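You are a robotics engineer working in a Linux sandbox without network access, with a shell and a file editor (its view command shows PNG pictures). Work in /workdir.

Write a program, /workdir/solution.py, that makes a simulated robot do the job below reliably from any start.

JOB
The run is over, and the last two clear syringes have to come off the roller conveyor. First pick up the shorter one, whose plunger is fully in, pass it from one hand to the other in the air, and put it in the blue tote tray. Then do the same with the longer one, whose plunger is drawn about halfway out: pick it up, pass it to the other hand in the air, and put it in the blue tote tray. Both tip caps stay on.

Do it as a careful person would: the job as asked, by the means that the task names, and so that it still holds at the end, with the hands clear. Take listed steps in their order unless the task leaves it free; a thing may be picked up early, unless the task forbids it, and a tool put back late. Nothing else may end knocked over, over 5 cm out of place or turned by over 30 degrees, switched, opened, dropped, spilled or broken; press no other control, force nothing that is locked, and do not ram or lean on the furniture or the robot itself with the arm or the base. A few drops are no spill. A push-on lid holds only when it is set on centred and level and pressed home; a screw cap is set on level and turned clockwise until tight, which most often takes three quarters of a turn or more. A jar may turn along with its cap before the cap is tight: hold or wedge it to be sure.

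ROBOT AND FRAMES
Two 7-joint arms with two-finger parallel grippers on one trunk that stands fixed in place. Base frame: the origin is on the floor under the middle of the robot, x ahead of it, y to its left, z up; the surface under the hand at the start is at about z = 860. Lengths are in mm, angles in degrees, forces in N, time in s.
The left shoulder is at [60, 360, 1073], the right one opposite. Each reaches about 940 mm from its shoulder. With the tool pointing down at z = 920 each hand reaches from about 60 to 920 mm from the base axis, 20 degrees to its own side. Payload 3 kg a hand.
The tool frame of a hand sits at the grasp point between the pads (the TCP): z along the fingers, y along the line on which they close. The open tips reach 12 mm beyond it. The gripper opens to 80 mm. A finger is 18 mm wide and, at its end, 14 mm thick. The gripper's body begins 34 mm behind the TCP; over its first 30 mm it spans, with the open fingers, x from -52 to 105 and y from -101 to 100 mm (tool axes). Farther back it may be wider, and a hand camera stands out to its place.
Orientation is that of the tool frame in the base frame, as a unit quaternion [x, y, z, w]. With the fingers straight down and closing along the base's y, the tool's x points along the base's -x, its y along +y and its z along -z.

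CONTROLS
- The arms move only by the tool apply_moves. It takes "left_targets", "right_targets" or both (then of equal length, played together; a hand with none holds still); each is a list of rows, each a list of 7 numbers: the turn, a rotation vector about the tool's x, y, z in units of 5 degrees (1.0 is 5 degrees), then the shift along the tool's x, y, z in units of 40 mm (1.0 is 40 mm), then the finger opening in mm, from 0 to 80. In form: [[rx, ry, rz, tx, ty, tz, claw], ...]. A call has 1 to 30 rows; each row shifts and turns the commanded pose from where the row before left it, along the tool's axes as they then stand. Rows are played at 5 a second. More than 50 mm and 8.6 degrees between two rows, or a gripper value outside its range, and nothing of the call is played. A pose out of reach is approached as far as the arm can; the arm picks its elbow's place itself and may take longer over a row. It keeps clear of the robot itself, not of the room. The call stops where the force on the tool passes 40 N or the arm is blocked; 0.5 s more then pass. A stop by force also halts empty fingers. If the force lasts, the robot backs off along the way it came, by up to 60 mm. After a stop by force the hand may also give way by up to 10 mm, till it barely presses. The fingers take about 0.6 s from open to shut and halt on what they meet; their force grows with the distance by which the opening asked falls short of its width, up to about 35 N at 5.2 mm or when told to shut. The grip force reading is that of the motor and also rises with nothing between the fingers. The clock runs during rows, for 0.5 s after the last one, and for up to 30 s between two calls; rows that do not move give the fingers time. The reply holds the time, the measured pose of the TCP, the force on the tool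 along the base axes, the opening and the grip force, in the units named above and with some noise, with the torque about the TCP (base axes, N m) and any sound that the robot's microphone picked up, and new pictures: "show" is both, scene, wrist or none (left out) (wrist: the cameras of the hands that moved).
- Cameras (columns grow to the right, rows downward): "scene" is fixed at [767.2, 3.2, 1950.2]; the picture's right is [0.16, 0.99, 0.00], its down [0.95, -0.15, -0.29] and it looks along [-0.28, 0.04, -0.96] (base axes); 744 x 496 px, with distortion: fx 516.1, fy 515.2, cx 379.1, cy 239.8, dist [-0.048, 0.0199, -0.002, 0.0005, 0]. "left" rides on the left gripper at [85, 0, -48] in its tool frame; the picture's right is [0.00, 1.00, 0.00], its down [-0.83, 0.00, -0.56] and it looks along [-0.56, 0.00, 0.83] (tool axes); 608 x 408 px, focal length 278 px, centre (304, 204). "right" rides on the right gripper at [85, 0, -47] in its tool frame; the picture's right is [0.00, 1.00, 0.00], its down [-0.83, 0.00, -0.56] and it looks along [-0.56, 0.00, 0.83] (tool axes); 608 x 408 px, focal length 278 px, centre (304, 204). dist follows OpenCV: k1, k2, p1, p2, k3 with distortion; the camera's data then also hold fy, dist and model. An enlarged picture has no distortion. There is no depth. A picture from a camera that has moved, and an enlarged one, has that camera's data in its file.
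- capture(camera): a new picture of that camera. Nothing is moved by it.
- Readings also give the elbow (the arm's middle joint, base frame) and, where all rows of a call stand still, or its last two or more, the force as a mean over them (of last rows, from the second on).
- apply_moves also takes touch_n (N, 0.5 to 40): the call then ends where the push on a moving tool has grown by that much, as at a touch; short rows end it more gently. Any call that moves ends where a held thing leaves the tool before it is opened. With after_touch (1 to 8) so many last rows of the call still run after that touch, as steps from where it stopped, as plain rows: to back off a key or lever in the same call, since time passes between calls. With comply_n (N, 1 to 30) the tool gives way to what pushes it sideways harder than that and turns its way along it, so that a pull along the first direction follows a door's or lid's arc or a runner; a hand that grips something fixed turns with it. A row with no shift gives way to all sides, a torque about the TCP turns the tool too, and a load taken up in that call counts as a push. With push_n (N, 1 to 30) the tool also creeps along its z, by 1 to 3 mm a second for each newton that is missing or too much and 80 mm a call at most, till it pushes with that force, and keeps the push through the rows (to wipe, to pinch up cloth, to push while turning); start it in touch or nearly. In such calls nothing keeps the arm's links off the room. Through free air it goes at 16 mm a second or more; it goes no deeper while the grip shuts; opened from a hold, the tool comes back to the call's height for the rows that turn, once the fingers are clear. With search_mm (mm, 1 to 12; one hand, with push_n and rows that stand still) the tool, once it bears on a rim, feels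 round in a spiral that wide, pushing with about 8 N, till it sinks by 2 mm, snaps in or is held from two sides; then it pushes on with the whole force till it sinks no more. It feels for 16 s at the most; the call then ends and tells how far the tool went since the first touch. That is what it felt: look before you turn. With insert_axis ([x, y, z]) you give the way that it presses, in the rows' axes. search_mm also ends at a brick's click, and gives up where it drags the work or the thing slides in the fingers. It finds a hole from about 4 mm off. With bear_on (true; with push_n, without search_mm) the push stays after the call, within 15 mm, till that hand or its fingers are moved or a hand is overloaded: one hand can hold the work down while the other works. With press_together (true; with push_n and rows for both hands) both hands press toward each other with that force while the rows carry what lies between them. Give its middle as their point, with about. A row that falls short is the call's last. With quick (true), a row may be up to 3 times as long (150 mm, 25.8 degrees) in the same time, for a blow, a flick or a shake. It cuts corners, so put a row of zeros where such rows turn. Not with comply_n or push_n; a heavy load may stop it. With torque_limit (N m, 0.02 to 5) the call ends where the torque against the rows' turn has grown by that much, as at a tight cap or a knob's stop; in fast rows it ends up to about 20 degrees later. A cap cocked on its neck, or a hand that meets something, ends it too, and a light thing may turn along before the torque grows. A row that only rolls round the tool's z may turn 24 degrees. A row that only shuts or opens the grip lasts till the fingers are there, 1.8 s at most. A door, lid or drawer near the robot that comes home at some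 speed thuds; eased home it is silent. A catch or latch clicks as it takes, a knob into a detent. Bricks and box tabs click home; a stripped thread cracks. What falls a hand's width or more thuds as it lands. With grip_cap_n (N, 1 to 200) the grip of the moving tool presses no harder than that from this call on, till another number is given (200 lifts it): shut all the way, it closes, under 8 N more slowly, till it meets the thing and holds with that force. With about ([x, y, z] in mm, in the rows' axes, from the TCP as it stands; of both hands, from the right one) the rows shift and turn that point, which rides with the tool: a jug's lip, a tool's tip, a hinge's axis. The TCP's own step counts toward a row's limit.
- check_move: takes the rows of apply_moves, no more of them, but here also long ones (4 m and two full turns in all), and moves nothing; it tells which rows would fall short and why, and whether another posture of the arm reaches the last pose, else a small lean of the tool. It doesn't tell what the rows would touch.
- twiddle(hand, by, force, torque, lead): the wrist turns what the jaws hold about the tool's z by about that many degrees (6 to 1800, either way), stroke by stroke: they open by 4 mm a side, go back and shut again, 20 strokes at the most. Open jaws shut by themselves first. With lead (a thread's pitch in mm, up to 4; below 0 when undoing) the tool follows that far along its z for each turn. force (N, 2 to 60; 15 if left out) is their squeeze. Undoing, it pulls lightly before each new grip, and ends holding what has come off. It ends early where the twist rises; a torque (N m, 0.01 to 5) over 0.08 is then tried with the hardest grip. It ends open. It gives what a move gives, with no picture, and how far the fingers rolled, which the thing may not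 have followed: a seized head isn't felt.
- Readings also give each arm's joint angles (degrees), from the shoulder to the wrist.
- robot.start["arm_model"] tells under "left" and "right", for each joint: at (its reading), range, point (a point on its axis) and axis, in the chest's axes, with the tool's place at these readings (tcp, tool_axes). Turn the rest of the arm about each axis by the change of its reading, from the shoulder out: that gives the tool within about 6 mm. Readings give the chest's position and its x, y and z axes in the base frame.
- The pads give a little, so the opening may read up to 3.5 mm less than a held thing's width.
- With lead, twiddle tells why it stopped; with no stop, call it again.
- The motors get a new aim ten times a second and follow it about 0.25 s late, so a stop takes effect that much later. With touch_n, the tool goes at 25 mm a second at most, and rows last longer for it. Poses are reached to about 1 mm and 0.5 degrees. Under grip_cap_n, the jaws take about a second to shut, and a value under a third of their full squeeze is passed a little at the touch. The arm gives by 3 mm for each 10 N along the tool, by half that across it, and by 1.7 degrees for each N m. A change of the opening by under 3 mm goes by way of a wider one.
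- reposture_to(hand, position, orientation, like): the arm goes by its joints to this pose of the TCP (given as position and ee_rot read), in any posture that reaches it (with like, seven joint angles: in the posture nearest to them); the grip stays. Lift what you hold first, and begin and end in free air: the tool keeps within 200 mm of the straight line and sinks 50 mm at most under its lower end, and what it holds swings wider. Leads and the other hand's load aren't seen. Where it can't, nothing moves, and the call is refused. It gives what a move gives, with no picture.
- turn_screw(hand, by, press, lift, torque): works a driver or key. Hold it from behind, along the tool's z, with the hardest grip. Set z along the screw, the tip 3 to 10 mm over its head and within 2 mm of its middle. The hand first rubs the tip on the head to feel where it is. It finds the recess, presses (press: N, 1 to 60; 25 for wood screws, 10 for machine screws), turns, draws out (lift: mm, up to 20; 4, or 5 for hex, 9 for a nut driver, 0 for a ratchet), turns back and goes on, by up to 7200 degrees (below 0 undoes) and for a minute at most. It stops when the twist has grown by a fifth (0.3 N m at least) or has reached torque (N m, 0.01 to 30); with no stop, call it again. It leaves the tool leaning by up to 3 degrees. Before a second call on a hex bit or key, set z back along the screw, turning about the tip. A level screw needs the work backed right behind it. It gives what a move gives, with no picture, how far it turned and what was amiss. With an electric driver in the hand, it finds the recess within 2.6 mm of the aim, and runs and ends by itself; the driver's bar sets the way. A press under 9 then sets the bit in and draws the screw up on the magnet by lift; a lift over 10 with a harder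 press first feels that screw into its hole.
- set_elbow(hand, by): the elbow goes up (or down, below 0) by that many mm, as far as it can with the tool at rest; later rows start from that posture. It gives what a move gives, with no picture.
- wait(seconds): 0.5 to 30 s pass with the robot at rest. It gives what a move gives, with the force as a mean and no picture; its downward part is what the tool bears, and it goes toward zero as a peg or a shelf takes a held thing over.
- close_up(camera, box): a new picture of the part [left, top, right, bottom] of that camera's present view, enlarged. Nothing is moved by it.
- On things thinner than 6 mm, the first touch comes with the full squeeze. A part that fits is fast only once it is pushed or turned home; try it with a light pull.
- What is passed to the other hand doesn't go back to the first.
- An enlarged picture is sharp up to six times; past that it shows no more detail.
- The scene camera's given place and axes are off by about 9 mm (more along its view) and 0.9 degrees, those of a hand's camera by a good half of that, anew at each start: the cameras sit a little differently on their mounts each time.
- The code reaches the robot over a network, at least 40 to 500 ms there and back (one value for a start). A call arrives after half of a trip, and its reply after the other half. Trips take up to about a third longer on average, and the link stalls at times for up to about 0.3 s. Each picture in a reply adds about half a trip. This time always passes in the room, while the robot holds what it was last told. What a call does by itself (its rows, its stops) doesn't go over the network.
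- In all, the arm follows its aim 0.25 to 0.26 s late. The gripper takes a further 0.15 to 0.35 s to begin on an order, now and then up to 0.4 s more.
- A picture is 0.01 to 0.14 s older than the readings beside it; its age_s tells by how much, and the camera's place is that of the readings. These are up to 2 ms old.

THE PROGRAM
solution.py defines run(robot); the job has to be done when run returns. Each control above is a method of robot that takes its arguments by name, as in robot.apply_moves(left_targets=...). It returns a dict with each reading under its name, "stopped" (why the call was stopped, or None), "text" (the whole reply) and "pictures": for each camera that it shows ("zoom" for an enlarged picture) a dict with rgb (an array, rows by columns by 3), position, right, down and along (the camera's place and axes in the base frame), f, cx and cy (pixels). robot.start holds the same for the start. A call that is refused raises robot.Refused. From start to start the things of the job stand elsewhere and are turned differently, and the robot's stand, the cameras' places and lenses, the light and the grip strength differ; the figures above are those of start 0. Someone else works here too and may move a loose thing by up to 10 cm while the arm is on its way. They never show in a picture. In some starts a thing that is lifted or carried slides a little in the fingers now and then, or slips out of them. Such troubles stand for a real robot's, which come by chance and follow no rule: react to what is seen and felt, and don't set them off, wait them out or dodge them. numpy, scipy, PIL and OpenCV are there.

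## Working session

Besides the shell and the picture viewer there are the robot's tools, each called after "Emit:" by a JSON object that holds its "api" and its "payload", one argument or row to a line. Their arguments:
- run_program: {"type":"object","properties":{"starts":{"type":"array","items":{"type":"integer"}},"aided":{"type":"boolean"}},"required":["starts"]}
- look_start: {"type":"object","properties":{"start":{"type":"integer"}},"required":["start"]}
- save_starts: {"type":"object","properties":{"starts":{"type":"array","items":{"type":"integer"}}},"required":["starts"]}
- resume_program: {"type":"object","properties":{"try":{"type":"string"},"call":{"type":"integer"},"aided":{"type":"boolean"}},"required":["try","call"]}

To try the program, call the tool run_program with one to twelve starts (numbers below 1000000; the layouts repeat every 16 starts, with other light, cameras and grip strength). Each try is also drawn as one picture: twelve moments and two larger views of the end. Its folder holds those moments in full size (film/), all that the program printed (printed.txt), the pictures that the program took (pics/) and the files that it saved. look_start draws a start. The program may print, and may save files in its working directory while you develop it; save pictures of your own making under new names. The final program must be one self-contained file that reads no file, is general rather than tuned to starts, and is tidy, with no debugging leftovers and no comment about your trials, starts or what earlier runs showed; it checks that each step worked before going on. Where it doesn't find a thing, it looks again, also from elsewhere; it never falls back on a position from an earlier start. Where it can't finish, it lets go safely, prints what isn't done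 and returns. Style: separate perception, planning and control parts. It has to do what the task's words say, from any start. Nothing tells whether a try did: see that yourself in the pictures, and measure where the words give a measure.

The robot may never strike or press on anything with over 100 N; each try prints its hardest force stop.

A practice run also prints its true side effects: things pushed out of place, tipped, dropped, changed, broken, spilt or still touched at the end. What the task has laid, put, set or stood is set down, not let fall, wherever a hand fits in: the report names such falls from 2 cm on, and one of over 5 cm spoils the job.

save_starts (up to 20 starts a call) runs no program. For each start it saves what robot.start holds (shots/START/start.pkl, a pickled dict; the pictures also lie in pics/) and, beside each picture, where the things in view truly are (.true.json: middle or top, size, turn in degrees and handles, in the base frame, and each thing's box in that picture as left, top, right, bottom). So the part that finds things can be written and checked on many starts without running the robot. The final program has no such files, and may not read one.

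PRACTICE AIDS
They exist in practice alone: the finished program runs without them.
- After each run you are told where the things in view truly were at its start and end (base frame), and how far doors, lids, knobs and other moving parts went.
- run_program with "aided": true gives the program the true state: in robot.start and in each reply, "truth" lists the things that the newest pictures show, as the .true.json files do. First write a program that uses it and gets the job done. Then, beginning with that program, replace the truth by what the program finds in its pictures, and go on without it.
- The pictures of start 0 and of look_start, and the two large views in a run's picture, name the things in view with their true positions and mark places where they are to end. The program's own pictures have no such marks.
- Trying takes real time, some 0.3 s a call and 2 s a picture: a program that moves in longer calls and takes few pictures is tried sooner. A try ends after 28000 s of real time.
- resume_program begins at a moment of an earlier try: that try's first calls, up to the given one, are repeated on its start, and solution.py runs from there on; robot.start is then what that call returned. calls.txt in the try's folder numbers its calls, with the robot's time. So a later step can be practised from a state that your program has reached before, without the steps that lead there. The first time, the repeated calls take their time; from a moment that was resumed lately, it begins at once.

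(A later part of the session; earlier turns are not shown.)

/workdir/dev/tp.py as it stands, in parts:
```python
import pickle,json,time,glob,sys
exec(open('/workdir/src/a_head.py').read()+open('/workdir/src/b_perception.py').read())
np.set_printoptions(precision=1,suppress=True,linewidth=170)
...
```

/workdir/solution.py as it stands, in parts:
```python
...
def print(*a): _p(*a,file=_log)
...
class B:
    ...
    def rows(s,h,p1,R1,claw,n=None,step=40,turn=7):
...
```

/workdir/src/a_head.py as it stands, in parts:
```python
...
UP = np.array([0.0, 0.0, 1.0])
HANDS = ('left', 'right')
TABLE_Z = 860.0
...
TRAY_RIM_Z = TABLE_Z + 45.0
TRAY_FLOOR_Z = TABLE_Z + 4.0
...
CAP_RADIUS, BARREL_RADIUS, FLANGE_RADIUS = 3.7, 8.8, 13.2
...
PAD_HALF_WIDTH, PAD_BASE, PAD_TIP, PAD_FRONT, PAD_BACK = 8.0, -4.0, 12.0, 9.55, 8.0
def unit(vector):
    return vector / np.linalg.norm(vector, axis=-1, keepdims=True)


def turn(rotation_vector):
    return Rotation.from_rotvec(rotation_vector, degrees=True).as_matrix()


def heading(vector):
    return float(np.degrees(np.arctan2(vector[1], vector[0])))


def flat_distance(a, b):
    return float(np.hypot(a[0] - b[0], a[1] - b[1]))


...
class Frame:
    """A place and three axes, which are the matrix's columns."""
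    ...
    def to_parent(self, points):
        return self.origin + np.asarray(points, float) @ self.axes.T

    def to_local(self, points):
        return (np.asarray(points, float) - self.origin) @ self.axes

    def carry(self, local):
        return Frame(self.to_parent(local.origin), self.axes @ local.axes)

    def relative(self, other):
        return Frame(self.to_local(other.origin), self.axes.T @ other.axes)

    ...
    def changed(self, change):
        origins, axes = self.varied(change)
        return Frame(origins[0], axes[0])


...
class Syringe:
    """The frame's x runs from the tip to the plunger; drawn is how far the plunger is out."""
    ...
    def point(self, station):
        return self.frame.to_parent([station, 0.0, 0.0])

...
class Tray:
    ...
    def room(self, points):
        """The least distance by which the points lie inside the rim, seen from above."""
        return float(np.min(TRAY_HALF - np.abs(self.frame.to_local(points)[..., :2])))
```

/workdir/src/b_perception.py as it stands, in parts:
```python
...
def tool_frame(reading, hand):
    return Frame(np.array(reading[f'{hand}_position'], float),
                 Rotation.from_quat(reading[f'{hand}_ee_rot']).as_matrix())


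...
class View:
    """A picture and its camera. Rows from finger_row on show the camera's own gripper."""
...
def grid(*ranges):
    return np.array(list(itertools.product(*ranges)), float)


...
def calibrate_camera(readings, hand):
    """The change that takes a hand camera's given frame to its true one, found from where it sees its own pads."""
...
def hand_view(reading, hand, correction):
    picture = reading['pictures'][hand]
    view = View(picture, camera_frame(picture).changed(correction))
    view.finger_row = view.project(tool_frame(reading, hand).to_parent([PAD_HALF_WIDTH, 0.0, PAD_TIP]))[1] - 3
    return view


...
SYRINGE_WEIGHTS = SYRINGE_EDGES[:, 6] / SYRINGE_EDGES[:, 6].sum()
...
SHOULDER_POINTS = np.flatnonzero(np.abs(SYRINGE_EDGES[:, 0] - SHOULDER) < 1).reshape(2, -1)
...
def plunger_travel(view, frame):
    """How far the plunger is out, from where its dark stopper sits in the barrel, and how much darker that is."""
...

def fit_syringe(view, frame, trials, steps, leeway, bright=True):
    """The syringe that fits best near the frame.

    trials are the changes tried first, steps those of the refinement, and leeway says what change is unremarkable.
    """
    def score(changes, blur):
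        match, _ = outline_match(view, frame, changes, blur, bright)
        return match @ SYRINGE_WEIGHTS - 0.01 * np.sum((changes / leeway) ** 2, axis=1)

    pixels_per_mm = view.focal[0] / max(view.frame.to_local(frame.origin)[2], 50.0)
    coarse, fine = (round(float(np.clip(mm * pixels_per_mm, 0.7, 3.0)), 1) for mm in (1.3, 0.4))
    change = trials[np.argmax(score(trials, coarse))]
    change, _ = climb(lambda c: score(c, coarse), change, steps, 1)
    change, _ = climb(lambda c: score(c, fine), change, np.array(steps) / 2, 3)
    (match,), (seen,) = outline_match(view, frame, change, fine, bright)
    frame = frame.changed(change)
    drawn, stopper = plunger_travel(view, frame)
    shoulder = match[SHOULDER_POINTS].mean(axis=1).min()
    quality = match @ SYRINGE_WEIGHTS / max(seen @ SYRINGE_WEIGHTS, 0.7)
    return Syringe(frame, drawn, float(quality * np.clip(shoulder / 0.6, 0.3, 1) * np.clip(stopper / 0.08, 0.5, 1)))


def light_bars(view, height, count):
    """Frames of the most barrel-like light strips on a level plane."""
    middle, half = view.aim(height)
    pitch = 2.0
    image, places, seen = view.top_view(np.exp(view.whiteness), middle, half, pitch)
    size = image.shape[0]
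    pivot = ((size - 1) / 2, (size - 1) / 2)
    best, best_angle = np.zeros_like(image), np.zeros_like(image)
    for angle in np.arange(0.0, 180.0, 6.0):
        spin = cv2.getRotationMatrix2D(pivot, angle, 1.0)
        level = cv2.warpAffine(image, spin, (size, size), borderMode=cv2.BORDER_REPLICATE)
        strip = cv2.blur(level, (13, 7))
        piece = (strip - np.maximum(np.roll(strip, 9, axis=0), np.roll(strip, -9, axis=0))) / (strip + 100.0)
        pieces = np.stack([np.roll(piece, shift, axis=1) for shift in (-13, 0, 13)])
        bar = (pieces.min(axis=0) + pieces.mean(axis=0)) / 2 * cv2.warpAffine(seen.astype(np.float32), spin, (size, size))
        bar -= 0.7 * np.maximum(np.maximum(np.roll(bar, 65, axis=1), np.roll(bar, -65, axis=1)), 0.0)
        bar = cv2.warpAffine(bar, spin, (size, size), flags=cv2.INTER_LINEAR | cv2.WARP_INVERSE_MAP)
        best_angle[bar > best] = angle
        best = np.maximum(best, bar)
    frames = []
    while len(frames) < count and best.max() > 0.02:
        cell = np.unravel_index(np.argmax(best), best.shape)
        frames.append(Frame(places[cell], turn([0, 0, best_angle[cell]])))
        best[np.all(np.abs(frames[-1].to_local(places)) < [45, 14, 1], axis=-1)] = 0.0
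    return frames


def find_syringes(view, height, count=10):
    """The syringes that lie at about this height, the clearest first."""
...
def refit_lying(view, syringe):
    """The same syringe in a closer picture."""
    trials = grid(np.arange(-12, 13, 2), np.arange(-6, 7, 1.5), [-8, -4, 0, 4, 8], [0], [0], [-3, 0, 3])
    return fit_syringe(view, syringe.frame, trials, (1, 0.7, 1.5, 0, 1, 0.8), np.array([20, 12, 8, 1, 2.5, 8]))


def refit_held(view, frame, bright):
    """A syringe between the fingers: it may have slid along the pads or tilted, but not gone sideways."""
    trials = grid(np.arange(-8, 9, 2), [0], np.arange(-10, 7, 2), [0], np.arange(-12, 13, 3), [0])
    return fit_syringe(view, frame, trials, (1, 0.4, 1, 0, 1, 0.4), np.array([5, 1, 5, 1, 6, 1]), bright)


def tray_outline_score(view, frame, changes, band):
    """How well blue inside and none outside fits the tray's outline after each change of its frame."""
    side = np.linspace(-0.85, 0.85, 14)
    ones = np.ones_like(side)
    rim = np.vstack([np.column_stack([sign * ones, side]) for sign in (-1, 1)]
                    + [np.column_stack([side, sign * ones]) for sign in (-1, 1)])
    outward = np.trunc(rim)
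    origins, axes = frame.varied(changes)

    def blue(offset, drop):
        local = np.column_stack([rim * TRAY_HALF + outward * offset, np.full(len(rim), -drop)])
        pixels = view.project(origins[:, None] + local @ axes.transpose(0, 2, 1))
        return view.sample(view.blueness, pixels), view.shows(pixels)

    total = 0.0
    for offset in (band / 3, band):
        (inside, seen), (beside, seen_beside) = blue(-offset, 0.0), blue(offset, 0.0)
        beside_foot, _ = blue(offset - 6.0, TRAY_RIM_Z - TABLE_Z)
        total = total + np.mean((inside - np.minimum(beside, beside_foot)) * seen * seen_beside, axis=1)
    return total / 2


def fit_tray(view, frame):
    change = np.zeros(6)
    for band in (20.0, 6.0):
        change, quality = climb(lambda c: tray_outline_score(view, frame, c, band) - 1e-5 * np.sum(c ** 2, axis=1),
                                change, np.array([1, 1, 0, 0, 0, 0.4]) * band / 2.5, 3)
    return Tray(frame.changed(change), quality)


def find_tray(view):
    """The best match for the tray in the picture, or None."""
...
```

```bash
cd /workdir; python - <<'E'
p='src/b_perception.py'; s=open(p).read()
s=s.replace('''def fit_syringe(view, frame, trials, steps, leeway, bright=True):
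    """The syringe that fits best near the frame.
''','''def fit_outline(view, frame, trials, steps, leeway, bright=True):
    """The syringe frame that fits best near the given one, and how well it fits.
''')
old=s[s.index("    frame = frame.changed(change)\n    drawn, stopper"):s.index("def light_bars(")]
new='''    shoulder = match[SHOULDER_POINTS].mean(axis=1).min()
    quality = match @ SYRINGE_WEIGHTS / max(seen @ SYRINGE_WEIGHTS, 0.7) * np.clip(shoulder / 0.6, 0.3, 1.0)
    return frame.changed(change), float(quality)


def fit_syringe(view, *search):
    frame, quality = fit_outline(view, *search)
    drawn, stopper = plunger_travel(view, frame)
    return Syringe(frame, drawn, quality * float(np.clip(stopper / 0.08, 0.5, 1.0)))


'''
s=s.replace(old,new)
old=s[s.index("def refit_held("):s.index("def tray_outline_score(")]
new='''def refit_held(view, tool, held):
    """A held syringe's frame in the tool's. It may have slid along the pads or tilted, but not gone sideways."""
    trials = grid(np.arange(-8, 9, 2), [0], np.arange(-10, 7, 2), [0], np.arange(-12, 13, 3), [0])
    frame, quality = fit_outline(view, tool.carry(held), trials, (1, 0.4, 1, 0, 1, 0.4), np.array([5, 1, 5, 1, 6, 1]))
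    return tool.relative(frame) if quality > 0.45 else held


'''
s=s.replace(old,new)
s=s.replace('''    """How well blue inside and none outside fits the tray's outline after each change of its frame."""''','''    """For each change of the tray's frame: the share of its outline that is blue inside only, and the share in view."""''')
s=s.replace('''        total = total + np.mean((inside - np.minimum(beside, beside_foot)) * seen * seen_beside, axis=1)
    return total / 2
''','''        total = total + np.mean((inside - np.minimum(beside, beside_foot)) * seen * seen_beside, axis=1)
    return total / 2, np.mean(seen * seen_beside, axis=1)


def tray_is_at(view, tray):
    (match,), (share,) = tray_outline_score(view, tray.frame, np.zeros(6), 18.0)
    return match >= 0.45 * share
''').replace("tray_outline_score(view, frame, c, band) - 1e-5 * np.sum(c ** 2, axis=1)","tray_outline_score(view, frame, c, band)[0] - 1e-5 * np.sum(c ** 2, 1)")
open(p,'w').write(s)
E
cat > src/c_planning.py <<'E'


# ---------------------------------------------------------------------------------------------------------------------
# Planning
# ---------------------------------------------------------------------------------------------------------------------

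FINGERS_DOWN = np.diag([-1.0, 1.0, -1.0])
SIDE = {'left': 1.0, 'right': -1.0}
OTHER = {'left': 'right', 'right': 'left'}

NOSE_GRIP, REAR_GRIP = -12.0, 22.0      # the two stations on the barrel where the hands take hold
GRIP_DEPTH = 1.0                        # the barrel's axis along the tool's z in a good grip
ROLLER_PITCH = 31.75
PICK_OPENING, PASS_OPENING, LAY_OPENING = 34.0, 45.0, 28.0
FINGER_THICKNESS = 14.0
CARRY_Z, PASS_Z, LOOK_Z, PARK_Z = 985.0, 1085.0, 1080.0, 1190.0
SLOT_OFFSET = 28.0


def pose(position, yaw=0.0, roll=0.0, pitch=0.0):
    """A tool pose; with all angles 0 the fingers point down and the camera is on the robot's side."""
    spin = Rotation.from_euler('ZYX', [yaw, pitch, roll], degrees=True).as_matrix()
    return Frame(np.array(position, float), spin @ FINGERS_DOWN)


def at_height(frame, height):
    return Frame(np.array([frame.origin[0], frame.origin[1], height]), frame.axes)


def shifted(frame, shift):
    return Frame(frame.origin + shift, frame.axes)


def shoulder_of(hand):
    return np.array([60.0, 360.0 * SIDE[hand], 1073.0])


def wrist_turn(hand, position, yaw):
    """How far this yaw at this place takes the last joint from the middle of its range."""
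    return (yaw - heading(position - shoulder_of(hand)) - 45.0 + 180.0) % 360.0 - 180.0


def angles_of(hand, tool):
    """Yaw, roll and pitch of a tool pose, with the yaw counted so that it does not jump within the wrist's range."""
    yaw, pitch, roll = Rotation.from_matrix(tool.axes @ FINGERS_DOWN).as_euler('ZYX', degrees=True)
    middle = heading(tool.origin - shoulder_of(hand)) + 45.0
    return np.array([middle + wrist_turn(hand, tool.origin, yaw), roll, pitch])


def row_count(hand, start, goal, pace):
    swing = np.linalg.norm(angles_of(hand, goal) - angles_of(hand, start))
    return max(1, int(np.ceil(max(np.linalg.norm(goal.origin - start.origin) / pace, swing / 6.5))))


def rows_between(hand, start, goal, count, opening):
    """Rows for apply_moves that lead straight from one pose to another."""
    places = np.linspace(start.origin, goal.origin, count + 1)
    angles = np.linspace(angles_of(hand, start), angles_of(hand, goal), count + 1)
    poses = [pose(place, *angle) for place, angle in zip(places, angles)]
    steps = [before.relative(after) for before, after in zip(poses, poses[1:])]
    return [[*(Rotation.from_matrix(step.axes).as_rotvec(degrees=True) / 5.0).tolist(),
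             *(step.origin / 40.0).tolist(), float(opening)] for step in steps]


def parking_pose(hand):
    return pose([400.0, 500.0 * SIDE[hand], PARK_Z])


def easy_joints(hand, position):
    """A posture with the elbow up and no joint near its end."""
    bearing = heading(position - shoulder_of(hand))
    return [bearing, -25.0, 0.0, 130.0, 0.0, 80.0, bearing]


def search_poses(near):
    """Hands and poses from which to look over all that is in reach, those closest to a given place first."""
    views = []
    for hand in ('right', 'left'):
        for bearing, radius in ((0, 470), (45, 400), (-40, 450), (85, 360), (-20, 600), (-55, 330)):
            yaw = bearing * SIDE[hand]
            outward = turn([0, 0, yaw])[:, 0]
            place = shoulder_of(hand) + outward * radius
            distance = 0.0 if near is None else flat_distance(place + outward * 110.0, near)
            views.append((distance, hand, at_height(pose(place, yaw), 1170.0)))
    return [view[1:] for view in sorted(views, key=lambda view: view[0])]


def within_reach(hand, point):
    return flat_distance(point, shoulder_of(hand)) < 790.0


def grasp_pose(hand, syringe):
    """Fingers down across the barrel, the camera on the tip's side unless the wrist cannot turn that far."""
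    yaw = heading(syringe.frame.axes[:, 0])
    if abs(wrist_turn(hand, syringe.frame.origin, yaw)) < 135.0:
        return pose(syringe.point(REAR_GRIP), yaw)
    return pose(syringe.point(NOSE_GRIP), yaw + 180.0)


def hover_pose(hand, syringe):
    """A pose above the syringe from which the hand's camera sees all of it."""
    grasp = grasp_pose(hand, syringe)
    return shifted(grasp, grasp.axes[:, 0] * 35.0 + UP * 135.0)


def grip_station(held):
    """The station of a held syringe that lies between the pads."""
    return float(-held.origin[0] / held.axes[0, 0])


def grip_depth(held):
    return float(held.to_parent([grip_station(held), 0.0, 0.0])[2])


def pass_point(tray):
    x, y, _ = tray.frame.origin
    return np.array([np.clip(x, 430.0, 600.0), np.clip(y, -200.0, 200.0), PASS_Z])


def carry_route(tool, tray, conveyor):
    """Poses that lead to the tray. From the conveyor they follow it as far as the table, so as not to cross the gap."""
    route = []
    if conveyor is not None:
        along = conveyor * np.sign((tray.frame.origin - tool.origin) @ conveyor)
        ahead = (tray.frame.origin - tool.origin) @ along - 50.0
        inward = unit(tray.frame.origin - tool.origin - along * (ahead + 50.0))
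        route.append(at_height(shifted(tool, along * max(ahead, 0.0) + inward * 20.0), CARRY_Z))
    return route + [at_height(pose(pass_point(tray)), CARRY_Z)]


def offer_pose(giver, tray):
    return pose(pass_point(tray) + [17.0, 0.0, 0.0], roll=-90.0 * SIDE[giver])


def take_pose(giver_tool, held):
    """The pose in which the other hand faces the giver and has the free part of the barrel between its pads."""
    station = grip_station(held) + (NOSE_GRIP - REAR_GRIP) * -np.sign(held.axes[0, 0])
    x, _, z = held.to_parent([station, 0.0, 0.0])
    tilt = np.clip(np.degrees(np.arctan(held.axes[2, 0] / held.axes[0, 0])), -10.0, 10.0)
    local = Frame(np.array([x, 0.0, z + GRIP_DEPTH]), turn([0, -tilt, 0]) @ turn([180, 0, 0]))
    return giver_tool.carry(local)


def upright(held):
    """The same held frame, rolled about the syringe's axis so that its z points back along the fingers."""
    along = held.axes[:, 0]
    side = unit(np.cross([0.0, 0.0, -1.0], along))
    return Frame(held.origin, np.column_stack([along, side, np.cross(along, side)]))


def tray_yaw(hand, tray):
    """The tool yaw along the tray's long side that is easier on the wrist."""
    yaw = heading(tray.frame.axes[:, 0])
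    return min((yaw, yaw + 180.0), key=lambda y: abs(wrist_turn(hand, tray.frame.origin, y + 30.0)))


def tray_look_pose(hand, tray, beside):
    """A pose that shows the whole tray, off to one side so that a held syringe does not hide those in it."""
    middle = at_height(pose(tray.frame.origin, tray_yaw(hand, tray)), LOOK_Z)
    taken = sum(middle.to_local(syringe.frame.origin)[1] for syringe in beside)
    return Frame(middle.to_parent([55.0, -45.0 * np.sign(taken), 0.0]), middle.axes)


def slot_pose(hand, tray, carried, beside):
    """The tool pose that lays the carried syringe along the tray, clear of the walls and of the syringes in it."""
    middle = pose(tray.frame.origin, tray_yaw(hand, tray))
    spine = carried.spine()
    reach = LAY_OPENING / 2 + FINGER_THICKNESS
    fingers = grid([-9, 9], np.linspace(-reach, reach, 7), [0])
    others = [syringe.spine()[:, :2] for syringe in beside]

    def merit(offset):
        tool = Frame(middle.to_parent([offset[0] - spine[:, 0].mean(), offset[1], 0.0]), middle.axes)
        outline = tool.to_parent(np.vstack([spine, fingers]))
        margins = [tray.room(tool.to_parent(spine)) - 22.0, tray.room(tool.to_parent(fingers)) - 24.0, 12.0]
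        for other in others:
            gaps = np.linalg.norm(outline[:, None, :2] - other, axis=-1).min(axis=1)
            margins += [gaps[:len(spine)].min() - 2 * FLANGE_RADIUS, gaps[len(spine):].min() - FLANGE_RADIUS]
        return min(margins) - 0.02 * abs(offset[0]) - 0.05 * abs(abs(offset[1]) - SLOT_OFFSET), tool

    offsets = grid(np.arange(-32, 33, 8), np.arange(-44, 45, 4))
    return at_height(max(map(merit, offsets), key=lambda option: option[0])[1], TRAY_FLOOR_Z + PAD_TIP)
E
cat > src/d_control.py <<'E'


# ---------------------------------------------------------------------------------------------------------------------
# Control
# ---------------------------------------------------------------------------------------------------------------------

LIGHT_GRIP, FULL_GRIP = 4.0, 200.0


class Setback(Exception):
    """A step failed, and the syringe has to be looked for again."""


class Stuck(Exception):
    """A step failed, and there is no other way to try."""


class Arms:
    """Moves the two arms and checks every move against the readings."""

    def __init__(self, robot):
        self.robot = robot
        self.reading = robot.start
        self.opening = {hand: self.gap(hand) for hand in HANDS}
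        self.holding = set()

    def tool(self, hand):
        return tool_frame(self.reading, hand)

    def gap(self, hand):
        return float(np.clip(self.reading[f'{hand}_finger_gap'], 0.0, 80.0))

    def has_barrel(self, hand):
        return 13.0 < self.gap(hand) < 21.0

    def still(self, hand, count):
        return [[0.0] * 6 + [self.opening[hand]]] * count

    def play(self, rows, show=None, **options):
        """Play rows for one or both hands, and give the reason if they were stopped."""
        total = len(next(iter(rows.values())))
        for first in range(0, total, 30):
            if show and first + 30 >= total:
                options['show'] = show
            targets = {f'{hand}_targets': part[first:first + 30] for hand, part in rows.items()}
            self.reading = self.robot.apply_moves(**targets, **options)
            self.check_hold()
            if self.reading['stopped']:
                break
        return self.reading['stopped']

    def check_hold(self):
        lost = {hand for hand in self.holding if self.gap(hand) < 13.0}
        self.holding -= lost
        if lost and not self.holding:
            raise Setback(f'it slipped out of the {lost.pop()} hand')

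    def glide(self, goals, pace, settle=0, **options):
        count = max(row_count(hand, self.tool(hand), goal, pace) for hand, goal in goals.items())
        return self.play({hand: rows_between(hand, self.tool(hand), goal, count, self.opening[hand])
                          + self.still(hand, settle) for hand, goal in goals.items()}, **options)

    def is_at(self, hand, goal, tolerance):
        error = goal.relative(self.tool(hand))
        twist = np.degrees(Rotation.from_matrix(error.axes).magnitude())
        return np.linalg.norm(error.origin) <= tolerance and twist <= 1.0 + tolerance / 3

    def move(self, hand, goal, pace=35.0, tolerance=6.0):
        """Go straight to a pose in free air; try again, and then from a fresh posture, where the hand falls short."""
        for attempt in range(3):
            if attempt == 2:
                self.ease_posture(hand)
            stopped = self.glide({hand: goal}, pace)
            if self.is_at(hand, goal, tolerance):
                return
            if stopped and 'force' in stopped:
                raise Setback(f'the {hand} hand met something on its way')
        if not self.is_at(hand, goal, max(tolerance, 4.0)):
            raise Setback(f'the {hand} hand could not reach {goal.origin.round()}')

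    def ease_posture(self, hand):
        """Undo the sideways drift of the elbow, with the tool staying where it is."""
        tool = self.tool(hand)
        if tool.origin[2] < CARRY_Z - 10.0 or abs(self.reading[f'{hand}_joint angles'][2]) < 12.0:
            return
        try:
            self.reading = self.robot.reposture_to(hand=hand, position=tool.origin.tolist(),
                                                   orientation=list(self.reading[f'{hand}_ee_rot']),
                                                   like=easy_joints(hand, tool.origin))
        except self.robot.Refused:
            return
        self.check_hold()

    def rise(self, hand, height, pace=15.0):
        if self.tool(hand).origin[2] < height - 5.0:
            self.glide({hand: at_height(self.tool(hand), height)}, pace)

    def travel(self, hand, goal):
        """Bring an empty hand to a pose by way of a safe height. It may fall short."""
        self.rise(hand, min(goal.origin[2], LOOK_Z), 25.0)
        self.glide({hand: goal}, 40.0)

    def park(self, hand):
        if not self.is_at(hand, parking_pose(hand), 30.0):
            self.opening[hand] = PICK_OPENING
            self.travel(hand, parking_pose(hand))
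        self.ease_posture(hand)

    def feel_down(self, hand, goal, pace=1.0, force=2.0):
        """Go slowly toward a pose, and tell whether something was touched on the way."""
        return bool(self.glide({hand: goal}, pace, touch_n=force))

    def close(self, hand, force):
        """Shut the fingers, and tell whether they hold a barrel."""
        self.opening[hand] = 0.0
        self.play({hand: self.still(hand, 3)}, grip_cap_n=force)
        if self.gap(hand) >= 21.0:
            self.play({hand: self.still(hand, 5)})
        if self.has_barrel(hand):
            self.holding.add(hand)
        return self.has_barrel(hand)

    def open(self, hand, opening):
        self.holding.discard(hand)
        self.opening[hand] = opening
        for _ in range(3):
            self.play({hand: self.still(hand, 3)})
            if self.gap(hand) > opening - 4.0:
                return

    def picture(self, *hands):
        """A reading with new pictures from these hands, taken at rest."""
        self.play({hand: self.still(hand, 1) for hand in hands}, show='wrist')
        return self.reading
E
cat > src/e_job.py <<'E'


# ---------------------------------------------------------------------------------------------------------------------
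# The job
# ---------------------------------------------------------------------------------------------------------------------

KINDS = ('shorter', 'longer')
SEARCH_Z = TABLE_Z + 22.0
LIKELY, SURE = 0.4, 0.55


class Job:
    def __init__(self, robot):
        self.robot = robot
        self.arms = Arms(robot)
        self.correction = {}
        self.tray = None
        self.sighted = {}       # where each kind of syringe was last seen
        self.laid = {}          # the syringes that lie in the tray, in the tray's frame
        self.carried = None     # the syringe in hand, in the tool's frame
        self.conveyor = None    # the direction in which the conveyor runs

    # Looking

    def look(self, hand):
        return hand_view(self.arms.picture(hand), hand, self.correction[hand])

    def scene(self):
        return View(self.robot.capture(camera='scene')['pictures']['scene'])

    def views(self, near=None):
        """Ever more pictures of the workplace: from the scene camera with the arms aside, then from the hands."""
        free = [hand for hand in HANDS if hand not in self.arms.holding]
        for hand in free:
            self.arms.park(hand)
        yield self.scene()
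        for hand, viewpoint in search_poses(near):
            if len(free) == 2:
                self.arms.park(OTHER[hand])
                self.arms.travel(hand, viewpoint)
                yield self.look(hand)

    def note_syringes(self, view):
        found = [syringe for syringe in find_syringes(view, SEARCH_Z) if syringe.quality > LIKELY]
        self.sighted.update({syringe.kind: syringe for syringe in reversed(found)})
        return found

    def in_tray(self):
        return [replace(syringe, frame=self.tray.frame.carry(syringe.frame)) for syringe in self.laid.values()]

    def update_tray(self, tray):
        """Take a new sighting of the tray, keeping its two ends apart."""
        if self.tray and tray.frame.axes[:, 0] @ self.tray.frame.axes[:, 0] < 0:
            tray = replace(tray, frame=tray.frame.changed([0, 0, 0, 0, 0, 180]))
        self.tray = tray

    def search_tray(self, first_views):
        for view in itertools.chain(first_views, self.views()):
            tray = find_tray(view)
            if tray and tray.quality > 0.5:
                return self.update_tray(tray)
        raise Stuck('the blue tray was not found')

    def prepare(self):
        """Calibrate both hand cameras, and get a first idea of where the tray and the syringes are."""
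        start = self.robot.start
        for hand in HANDS:
            self.arms.opening[hand] = PICK_OPENING
        self.arms.glide({hand: parking_pose(hand) for hand in HANDS}, 40.0, settle=2)
        readings = [start, self.arms.picture(*HANDS)]
        for hand in HANDS:
            change, quality = calibrate_camera(readings, hand)
            self.correction[hand] = change if quality > 0.3 else np.zeros(6)
        first = [hand_view(start, hand, self.correction[hand]) for hand in HANDS] + [View(start['pictures']['scene'])]
        self.search_tray(first)
        for view in first[:0:-1]:
            if len(self.sighted) < len(KINDS):
                self.note_syringes(view)

    def hints(self, kind, near):
        if kind in self.sighted:
            yield self.sighted.pop(kind)
        for view in self.views(near):
            yield from [syringe for syringe in self.note_syringes(view) if syringe.kind == kind]

    def locate(self, kind, hands, near):
        """Find the syringe and hover over it with the first of these hands that reaches it."""
        for hint in self.hints(kind, near):
            for _ in range(3):
                hand = next((hand for hand in hands if within_reach(hand, hint.frame.origin)), None)
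                if hand is None:
                    break
                self.arms.park(OTHER[hand])
                self.arms.opening[hand] = PICK_OPENING
                self.arms.travel(hand, hover_pose(hand, hint))
                view = self.look(hand)
                found = [syringe for syringe in self.note_syringes(view) if syringe.kind == kind]
                if not found:
                    break
                hint = refit_lying(view, found[0])
                if hint.quality > SURE and self.arms.is_at(hand, hover_pose(hand, hint), 40.0):
                    return hand, hint
        raise Stuck('it was not found within reach')

    # Picking up

    def pick_up(self, hand, syringe):
        arms = self.arms
        arms.move(hand, shifted(grasp_pose(hand, syringe), UP * 36.0), 20.0)
        closer = refit_lying(self.look(hand), syringe)
        if closer.quality < SURE or flat_distance(closer.frame.origin, syringe.frame.origin) > 12.0:
            raise Setback('it was no longer where it had been seen')
        grasp = grasp_pose(hand, closer)
        arms.move(hand, shifted(grasp, UP * 21.0), 8.0, tolerance=1.8)
        if not arms.feel_down(hand, shifted(grasp, UP * -5.0)):
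            raise Setback('the fingers found nothing under it')
        depth = arms.tool(hand).origin[2] - grasp.origin[2]
        if depth > 17.0 or not arms.close(hand, LIGHT_GRIP):
            raise Setback('the fingers did not get hold of the barrel')
        self.carried = replace(closer, frame=upright(arms.tool(hand).relative(closer.frame)))
        in_groove = depth > 7.0
        if in_groove:
            self.conveyor = grasp.axes[:, 1]
            self.deepen_grip(hand)
        if not arms.close(hand, FULL_GRIP):
            raise Setback('the fingers did not get hold of the barrel')
        arms.rise(hand, CARRY_Z, 10.0)
        self.measure_grip(hand, self.look(hand))
        return in_groove

    def deepen_grip(self, hand):
        """In a groove the fingertips only reach the barrel's middle: stand it on the next roller and slide down."""
        arms = self.arms
        touch = arms.tool(hand)
        toward_tray = np.sign((self.tray.frame.origin - touch.origin) @ self.conveyor)
        crest = shifted(touch, self.conveyor * toward_tray * ROLLER_PITCH / 2)
        arms.glide({hand: shifted(touch, UP * 13.0)}, 4.0)
        arms.glide({hand: shifted(crest, UP * 13.0)}, 6.0)
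        arms.glide({hand: shifted(crest, UP * -3.0)}, 2.0, settle=1)
        held = self.carried.frame
        origin = np.array([held.origin[0], 0.0, GRIP_DEPTH + 1.0])
        self.carried = replace(self.carried, frame=Frame(origin, held.axes))

    def measure_grip(self, hand, view):
        self.carried = replace(self.carried, frame=refit_held(view, self.arms.tool(hand), self.carried.frame))

    # Passing

    def pass_over(self, giver, from_conveyor):
        arms, taker = self.arms, OTHER[giver]
        for waypoint in carry_route(arms.tool(giver), self.tray, self.conveyor if from_conveyor else None):
            arms.move(giver, waypoint, 25.0, tolerance=40.0)
        self.measure_grip(giver, self.look(giver))
        arms.move(giver, offer_pose(giver, self.tray), 15.0, tolerance=15.0)
        take = take_pose(arms.tool(giver), self.carried.frame)
        arms.opening[taker] = PASS_OPENING
        arms.move(taker, shifted(take, take.axes[:, 2] * -130.0), tolerance=15.0)
        arms.move(taker, shifted(take, take.axes[:, 2] * -40.0), 25.0, tolerance=3.0)
        take = take_pose(arms.tool(giver), self.carried.frame)
        arms.move(taker, take, 8.0, tolerance=2.0)
        if not arms.close(taker, FULL_GRIP):
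            raise Setback(f'the {taker} hand did not get hold of it')
        held = arms.tool(taker).relative(arms.tool(giver).carry(self.carried.frame))
        self.carried = replace(self.carried, frame=upright(held))
        arms.open(giver, PASS_OPENING)
        self.draw_back(giver)

    def draw_back(self, hand):
        tool = self.arms.tool(hand)
        self.arms.move(hand, shifted(tool, tool.axes[:, 2] * -110.0), 20.0, tolerance=30.0)

    # Laying down

    def survey_tray(self, hand):
        """Look into the tray from above, and bring its place and that of the syringes in it up to date."""
        for _ in range(4):
            self.arms.move(hand, tray_look_pose(hand, self.tray, self.in_tray()), 25.0, tolerance=60.0)
            view = self.look(hand)
            tray = find_tray(view)
            if tray is None:
                self.search_tray([])
                continue
            moved = flat_distance(tray.frame.origin, self.tray.frame.origin)
            self.update_tray(tray)
            if tray.quality > 0.5 and moved < 50.0:
                return view
        raise Stuck('the blue tray could not be seen clearly')

    def find_in_tray(self, view, expected):
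        """The syringe in the tray's frame, or None if the picture does not show it in the tray."""
        found = [refit_lying(view, expected)]
        if found[0].quality < SURE:
            found = find_syringes(view, TRAY_FLOOR_Z + 11.0, 5)
        for syringe in found:
            if syringe.kind == expected.kind and syringe.quality > LIKELY and self.tray.room(syringe.spine()) > -3.0:
                return replace(syringe, frame=self.tray.frame.relative(syringe.frame))
        return None

    def lay_down(self, hand):
        """Set the carried syringe down in the tray, and give its place there."""
        arms = self.arms
        for _ in range(4):
            view = self.survey_tray(hand)
            self.measure_grip(hand, view)
            for syringe in self.in_tray():
                self.laid[syringe.kind] = self.find_in_tray(view, syringe) or self.laid[syringe.kind]
            slot = slot_pose(hand, self.tray, self.carried, self.in_tray())
            arms.move(hand, at_height(slot, TRAY_RIM_Z + 42.0), 20.0, tolerance=3.0)
            if tray_is_at(self.look(hand), self.tray) and self.touch_down(hand, slot):
                place = arms.tool(hand).carry(self.carried.frame)
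                self.let_go(hand)
                return replace(self.carried, frame=place)
            arms.rise(hand, CARRY_Z)
        raise Stuck('no free place on the floor of the tray was reached')

    def touch_down(self, hand, slot):
        """Lower the syringe till it rests, and tell whether that is at the height of the slot."""
        arms = self.arms
        touched = (arms.feel_down(hand, shifted(slot, UP * 16.0), 3.0, 2.5)
                   or arms.feel_down(hand, shifted(slot, UP * -10.0)))
        if touched and 7.0 < arms.tool(hand).origin[2] - slot.origin[2] < 26.0:
            arms.close(hand, LIGHT_GRIP)
            arms.feel_down(hand, shifted(slot, UP * -3.0), 1.0, 4.0)
        return touched and arms.tool(hand).origin[2] - slot.origin[2] < 14.0

    def let_go(self, hand):
        self.arms.open(hand, LAY_OPENING)
        self.arms.rise(hand, CARRY_Z, 12.0)

    # The whole

    def clear_hands(self):
        """After a failed step: open what holds nothing, and take it away from the other hand and from the table."""
        arms = self.arms
        for hand in HANDS:
            if hand not in arms.holding:
                if arms.opening[hand] < LAY_OPENING:
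                    arms.open(hand, LAY_OPENING)
                if arms.tool(hand).axes[2, 2] > -0.7:
                    self.draw_back(hand)
                    arms.park(hand)
                arms.rise(hand, CARRY_Z)

    def transfer(self, kind):
        """Pick up one syringe, pass it to the other hand, and lay it in the tray."""
        arms, near, passed, from_conveyor = self.arms, None, False, False
        hands = ('right', 'left')
        for _ in range(8):
            try:
                if not arms.holding:
                    hand, syringe = self.locate(kind, hands, near)
                    from_conveyor = self.pick_up(hand, syringe)
                if not passed:
                    self.pass_over(hand, from_conveyor)
                    passed, hand = True, OTHER[hand]
                    hands = (hand,)
                arms.park(OTHER[hand])
                expected = self.lay_down(hand)
                lying = self.find_in_tray(self.survey_tray(hand), expected)
                if lying:
                    self.laid[kind] = lying
                    return
                raise Setback('it was not seen in the tray')
            except Setback as setback:
                print(f'The {kind} syringe: {setback}; trying again.')
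                near = arms.tool(hand).origin
                self.clear_hands()
        raise Stuck('too many tries failed')

    def finish(self):
        """Set down whatever is still held, and take both hands away."""
        arms = self.arms
        for hand in sorted(arms.holding):
            arms.park(OTHER[hand])
            slot = slot_pose(hand, self.tray, self.carried, self.in_tray())
            arms.glide({hand: at_height(slot, LOOK_Z)}, 25.0)
            arms.glide({hand: at_height(arms.tool(hand), CARRY_Z)}, 20.0)
            self.touch_down(hand, at_height(arms.tool(hand), slot.origin[2]))
            self.let_go(hand)
        self.clear_hands()
        for hand in HANDS:
            arms.park(hand)


def run(robot):
    job = Job(robot)
    try:
        job.prepare()
        for kind in KINDS:
            job.transfer(kind)
    except (Stuck, Setback, robot.Refused) as trouble:
        print(f'Stopped: {trouble}.')
    try:
        job.finish()
    except (Setback, robot.Refused) as trouble:
        print(f'The hands could not be taken away: {trouble}.')
    for kind in KINDS:
        print(f'The {kind} syringe is in the tray.' if kind in job.laid else f'Not done: the {kind} syringe.')
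E
cat > dev/hook.py <<'E'


# dev logging
import time as _t, pickle as _pk
np.set_printoptions(precision=1,suppress=True,linewidth=200)
_log=open('log.txt','w',buffering=1)
def L(*a): print(*a,file=_log)
_n=[0]
class _R:
    def __init__(s,r): s._r=r; s.start=r.start; s.Refused=r.Refused
    def __getattr__(s,k):
        f=getattr(s._r,k)
        def g(**kw):
            _n[0]+=1
            try: r=f(**kw)
            except Exception as e: L(_n[0],k,'REFUSED',e); raise
            hs=[h for h in HANDS if h+'_targets' in kw or kw.get('hand')==h]
            o={a:b for a,b in kw.items() if not a.endswith('targets') and a not in('position','orientation','like')}
            for h in hs:
                L(f"{_n[0]} {k[:5]} {h[0]} n{len(kw.get(h+'_targets',[]))} t{r['clock']} p{np.array(r[h+'_position'])} g{r[h+'_finger_gap']} F{np.array(r[h+'_contact_force'])} J{np.round(r[h+'_joint angles']).astype(int)}",o or '',('STOP '+r['stopped']) if r['stopped'] else '', 'HEARD' if 'heard' in r['text'] else '')
            if not hs: L(_n[0],k,o)
            if r.get('pictures'): _pk.dump({a:b for a,b in r.items() if a!='pictures'},open(f'r{_n[0]:03d}.pkl','wb'))
            return r
        return g
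def _d(x):
    if isinstance(x,Syringe): return f'<{x.frame.origin} yaw{heading(x.frame.axes[:,0]):.0f} d{x.drawn:.0f} q{x.quality:.2f}>'
    if isinstance(x,Tray): return f'<T{x.frame.origin} yaw{heading(x.frame.axes[:,0]):.0f} q{x.quality:.2f}>'
    if isinstance(x,Frame): return f'<F{x.origin} ax{x.axes[:,0]*57.3}>'
    if isinstance(x,(list,tuple)): return '['+' '.join(map(_d,x))+']'
    if isinstance(x,float): return f'{x:.2f}'
    return str(x)
def _w(name):
    f=globals()[name]
    def g(*a,**k):
        r=f(*a,**k); L('   =',name,_d(r)); return r
    globals()[name]=g
for _k in ('calibrate_camera','find_syringes','refit_lying','refit_held','find_tray','tray_is_at','slot_pose'): _w(_k)
def _m(name):
    f=getattr(Job,name)
    def g(s,*a,**k):
        L('##',name,*[_d(x) for x in a])
        try: return f(s,*a,**k)
        except (Setback,Stuck) as e: L('!!',name,e); raise
    setattr(Job,name,g)
for _k in ('transfer','locate','pick_up','pass_over','lay_down','finish'): _m(_k)
_run=run
def run(robot): _run(_R(robot))
E
cat > dev/build.sh <<'E'
#!/bin/sh
cd /workdir; cat src/a_head.py src/b_perception.py src/c_planning.py src/d_control.py src/e_job.py > solution.py
for f in "$@"; do cat dev/$f.py >> solution.py; done
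python -c "import ast;ast.parse(open('/workdir/solution.py').read())" && wc -l solution.py
E
chmod +x dev/build.sh; dev/build.sh hook; python - <<'E'
exec(open('/workdir/solution.py').read().split('# dev logging')[0])
np.set_printoptions(precision=2,suppress=True)
g=pose([500,0,1085],roll=90); held=Frame(np.array([22.,0,2]),turn([0,185,0]))
print(grip_station(held),grip_depth(held)); t=take_pose(g,held); print(t.origin,t.axes,angles_of('left',t)); h=upright(t.relative(g.carry(held))); print(h.origin,h.axes,grip_station(h),grip_depth(h))
held=Frame(np.array([12.,0,2]),upright(Frame(np.zeros(3),np.eye(3))).axes); t=take_pose(g,held); h=upright(t.relative(g.carry(held))); print(grip_station(held),grip_station(h))
E
```

```text
1123 solution.py
22.08403642595364 3.9247505975703234
[ 466.13    1.96 1085.  ] [[-1.   -0.    0.09]
 [-0.09 -0.   -1.  ]
 [ 0.   -1.    0.  ]] [  5. -90.   0.]
[-11.83  -0.     1.  ] [[-1.  0. -0.]
 [ 0.  1.  0.]
 [ 0.  0. -1.]] -11.828807831298713 0.9961946980917467
-12.0 22.0
```

Emit:
{"api": "run_program", "payload": {
  "starts": [13,6]
}}

```text
start 13: the program ran to its end; ended at 172 s after 77 calls; force stops 0; side effects: none; picture: runs/010_start13/film.png
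truly, at the start (base frame, mm): syringe middle [699.0, -316.0, 890.0], turned 45.0 degrees; blue tote tray middle [610.0, -56.0, 883.0], turned 128.0 degrees; syringe middle [588.0, -429.0, 890.0], turned -135.0 degrees; conveyor emergency stop middle [751.0, 197.0, 951.0], slid to 0.0 (shut 0.0, open 8.0); tip cap middle [541.0, -383.0, 890.0], turned -135.0 degrees; kitchen scale middle [675.0, 350.0, 869.0], turned 135.0 degrees; speed dial middle [808.0, 158.0, 933.0], turned to 50.0 degrees (shut 0.0, open 100.0); tip cap middle [653.0, -269.0, 891.0], turned 45.0 degrees; batch card middle [713.0, 83.0, 860.0], turned 139.0 degrees; roller chain middle [571.0, -434.0, 879.0], slid to -0.0 (shut -4.0, open 36.0); line main switch middle [816.0, 262.0, 932.0], turned to 90.0 degrees (shut 0.0, open 90.0); syringe plunger middle [628.0, -469.0, 890.0], slid to 35.0 (shut 0.0, open 66.0); counter zero button middle [857.0, 229.0, 929.0], slid to -0.0 (shut 0.0, open 4.0); syringe plunger middle [714.0, -331.0, 890.0], slid to -0.0 (shut 0.0, open 66.0); kitchen scale tare button middle [697.0, 450.0, 879.0], slid to -0.0 (shut 0.0, open 2.0); jog button middle [887.0, 199.0, 929.0], slid to -0.0 (shut 0.0, open 4.0)
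truly, at the end (base frame, mm): syringe middle [632.0, -73.0, 875.0], turned -50.0 degrees; blue tote tray middle [610.0, -56.0, 883.0], turned 128.0 degrees; syringe middle [583.0, -37.0, 875.0], turned 128.0 degrees; roller chain middle [571.0, -434.0, 879.0], slid to -0.0 (shut -4.0, open 36.0); kitchen scale tare button middle [697.0, 450.0, 879.0], slid to -0.0 (shut 0.0, open 2.0); kitchen scale middle [675.0, 350.0, 869.0], turned 135.0 degrees
truly, parts that move: conveyor emergency stop slides from 0 (shut) to 8 (open) mm: 0 at the start, 0 to 0 on the way, 0 at the end; speed dial turns from 0 (shut) to 100 (open) degrees: 50 at the start, 50 to 50 on the way, 50 at the end; roller chain slides from -4 (shut) to 36 (open) mm: -0 at the start, -0 to -0 on the way, -0 at the end; line main switch turns from 0 (shut) to 90 (open) degrees: 90 at the start, 90 to 90 on the way, 90 at the end; syringe plunger slides from 0 (shut) to 66 (open) mm: 35 at the start, -0 to 35 on the way, 0 at the end; counter zero button slides from 0 (shut) to 4 (open) mm: -0 at the start, -0 to -0 on the way, -0 at the end; kitchen scale tare button slides from 0 (shut) to 2 (open) mm: -0 at the start, -0 to -0 on the way, -0 at the end; jog button slides from 0 (shut) to 4 (open) mm: -0 at the start, -0 to -0 on the way, -0 at the end
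The shorter syringe is in the tray.
The longer syringe is in the tray.

start 6: the program ran to its end; ended at 188 s after 76 calls; force stops 0; side effects: none; picture: runs/010_start6/film.png
truly, at the start (base frame, mm): syringe middle [321.0, -668.0, 890.0], turned 0.0 degrees; blue tote tray middle [443.0, -262.0, 883.0], turned -119.0 degrees; syringe middle [163.0, -669.0, 890.0], turned -180.0 degrees; tip cap middle [321.0, -602.0, 891.0], turned 0.0 degrees; syringe plunger middle [321.0, -689.0, 890.0], slid to -0.0 (shut 0.0, open 66.0); tip cap middle [162.0, -603.0, 890.0], turned -180.0 degrees; batch card middle [580.0, -263.0, 860.0], turned 94.0 degrees; conveyor emergency stop middle [720.0, -342.0, 951.0], slid to 0.0 (shut 0.0, open 8.0); speed dial middle [733.0, -410.0, 933.0], turned to 50.0 degrees (shut 0.0, open 100.0); roller chain middle [147.0, -660.0, 879.0], slid to -0.0 (shut -4.0, open 36.0)
truly, at the end (base frame, mm): syringe middle [436.0, -289.0, 875.0], turned -118.0 degrees; blue tote tray middle [443.0, -262.0, 883.0], turned -119.0 degrees; syringe middle [451.0, -228.0, 875.0], turned 60.0 degrees; syringe plunger middle [455.0, -299.0, 876.0], slid to 0.0 (shut 0.0, open 66.0); tip cap middle [379.0, -256.0, 872.0], turned -118.0 degrees; syringe plunger middle [500.0, -255.0, 878.0], slid to 35.0 (shut 0.0, open 66.0); conveyor emergency stop middle [720.0, -342.0, 951.0], slid to 0.0 (shut 0.0, open 8.0); speed dial middle [733.0, -410.0, 933.0], turned to 50.0 degrees (shut 0.0, open 100.0); roller chain middle [147.0, -660.0, 879.0], slid to 0.0 (shut -4.0, open 36.0); tip cap middle [393.0, -196.0, 872.0], turned 60.0 degrees; batch card middle [580.0, -263.0, 860.0], turned 94.0 degrees
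truly, parts that move: syringe plunger slides from 0 (shut) to 66 (open) mm: -0 at the start, -0 to 35 on the way, 35 at the end; conveyor emergency stop slides from 0 (shut) to 8 (open) mm: 0 at the start, 0 to 0 on the way, 0 at the end; speed dial turns from 0 (shut) to 100 (open) degrees: 50 at the start, 50 to 50 on the way, 50 at the end; roller chain slides from -4 (shut) to 36 (open) mm: -0 at the start, -0 to -0 on the way, 0 at the end; syringe box lid turns from 0 (shut) to 125 (open) degrees: 110.2 at the start, 110.2 to 110.2 on the way, 110.2 at the end; line main switch turns from 0 (shut) to 90 (open) degrees: 90 at the start, 90 to 90 on the way, 90 at the end; counter zero button slides from 0 (shut) to 4 (open) mm: -0 at the start, -0 to -0 on the way, -0 at the end; kitchen scale tare button slides from 0 (shut) to 2 (open) mm: -0 at the start, -0 to -0 on the way, -0 at the end
The shorter syringe is in the tray.
The longer syringe is in the tray.
```

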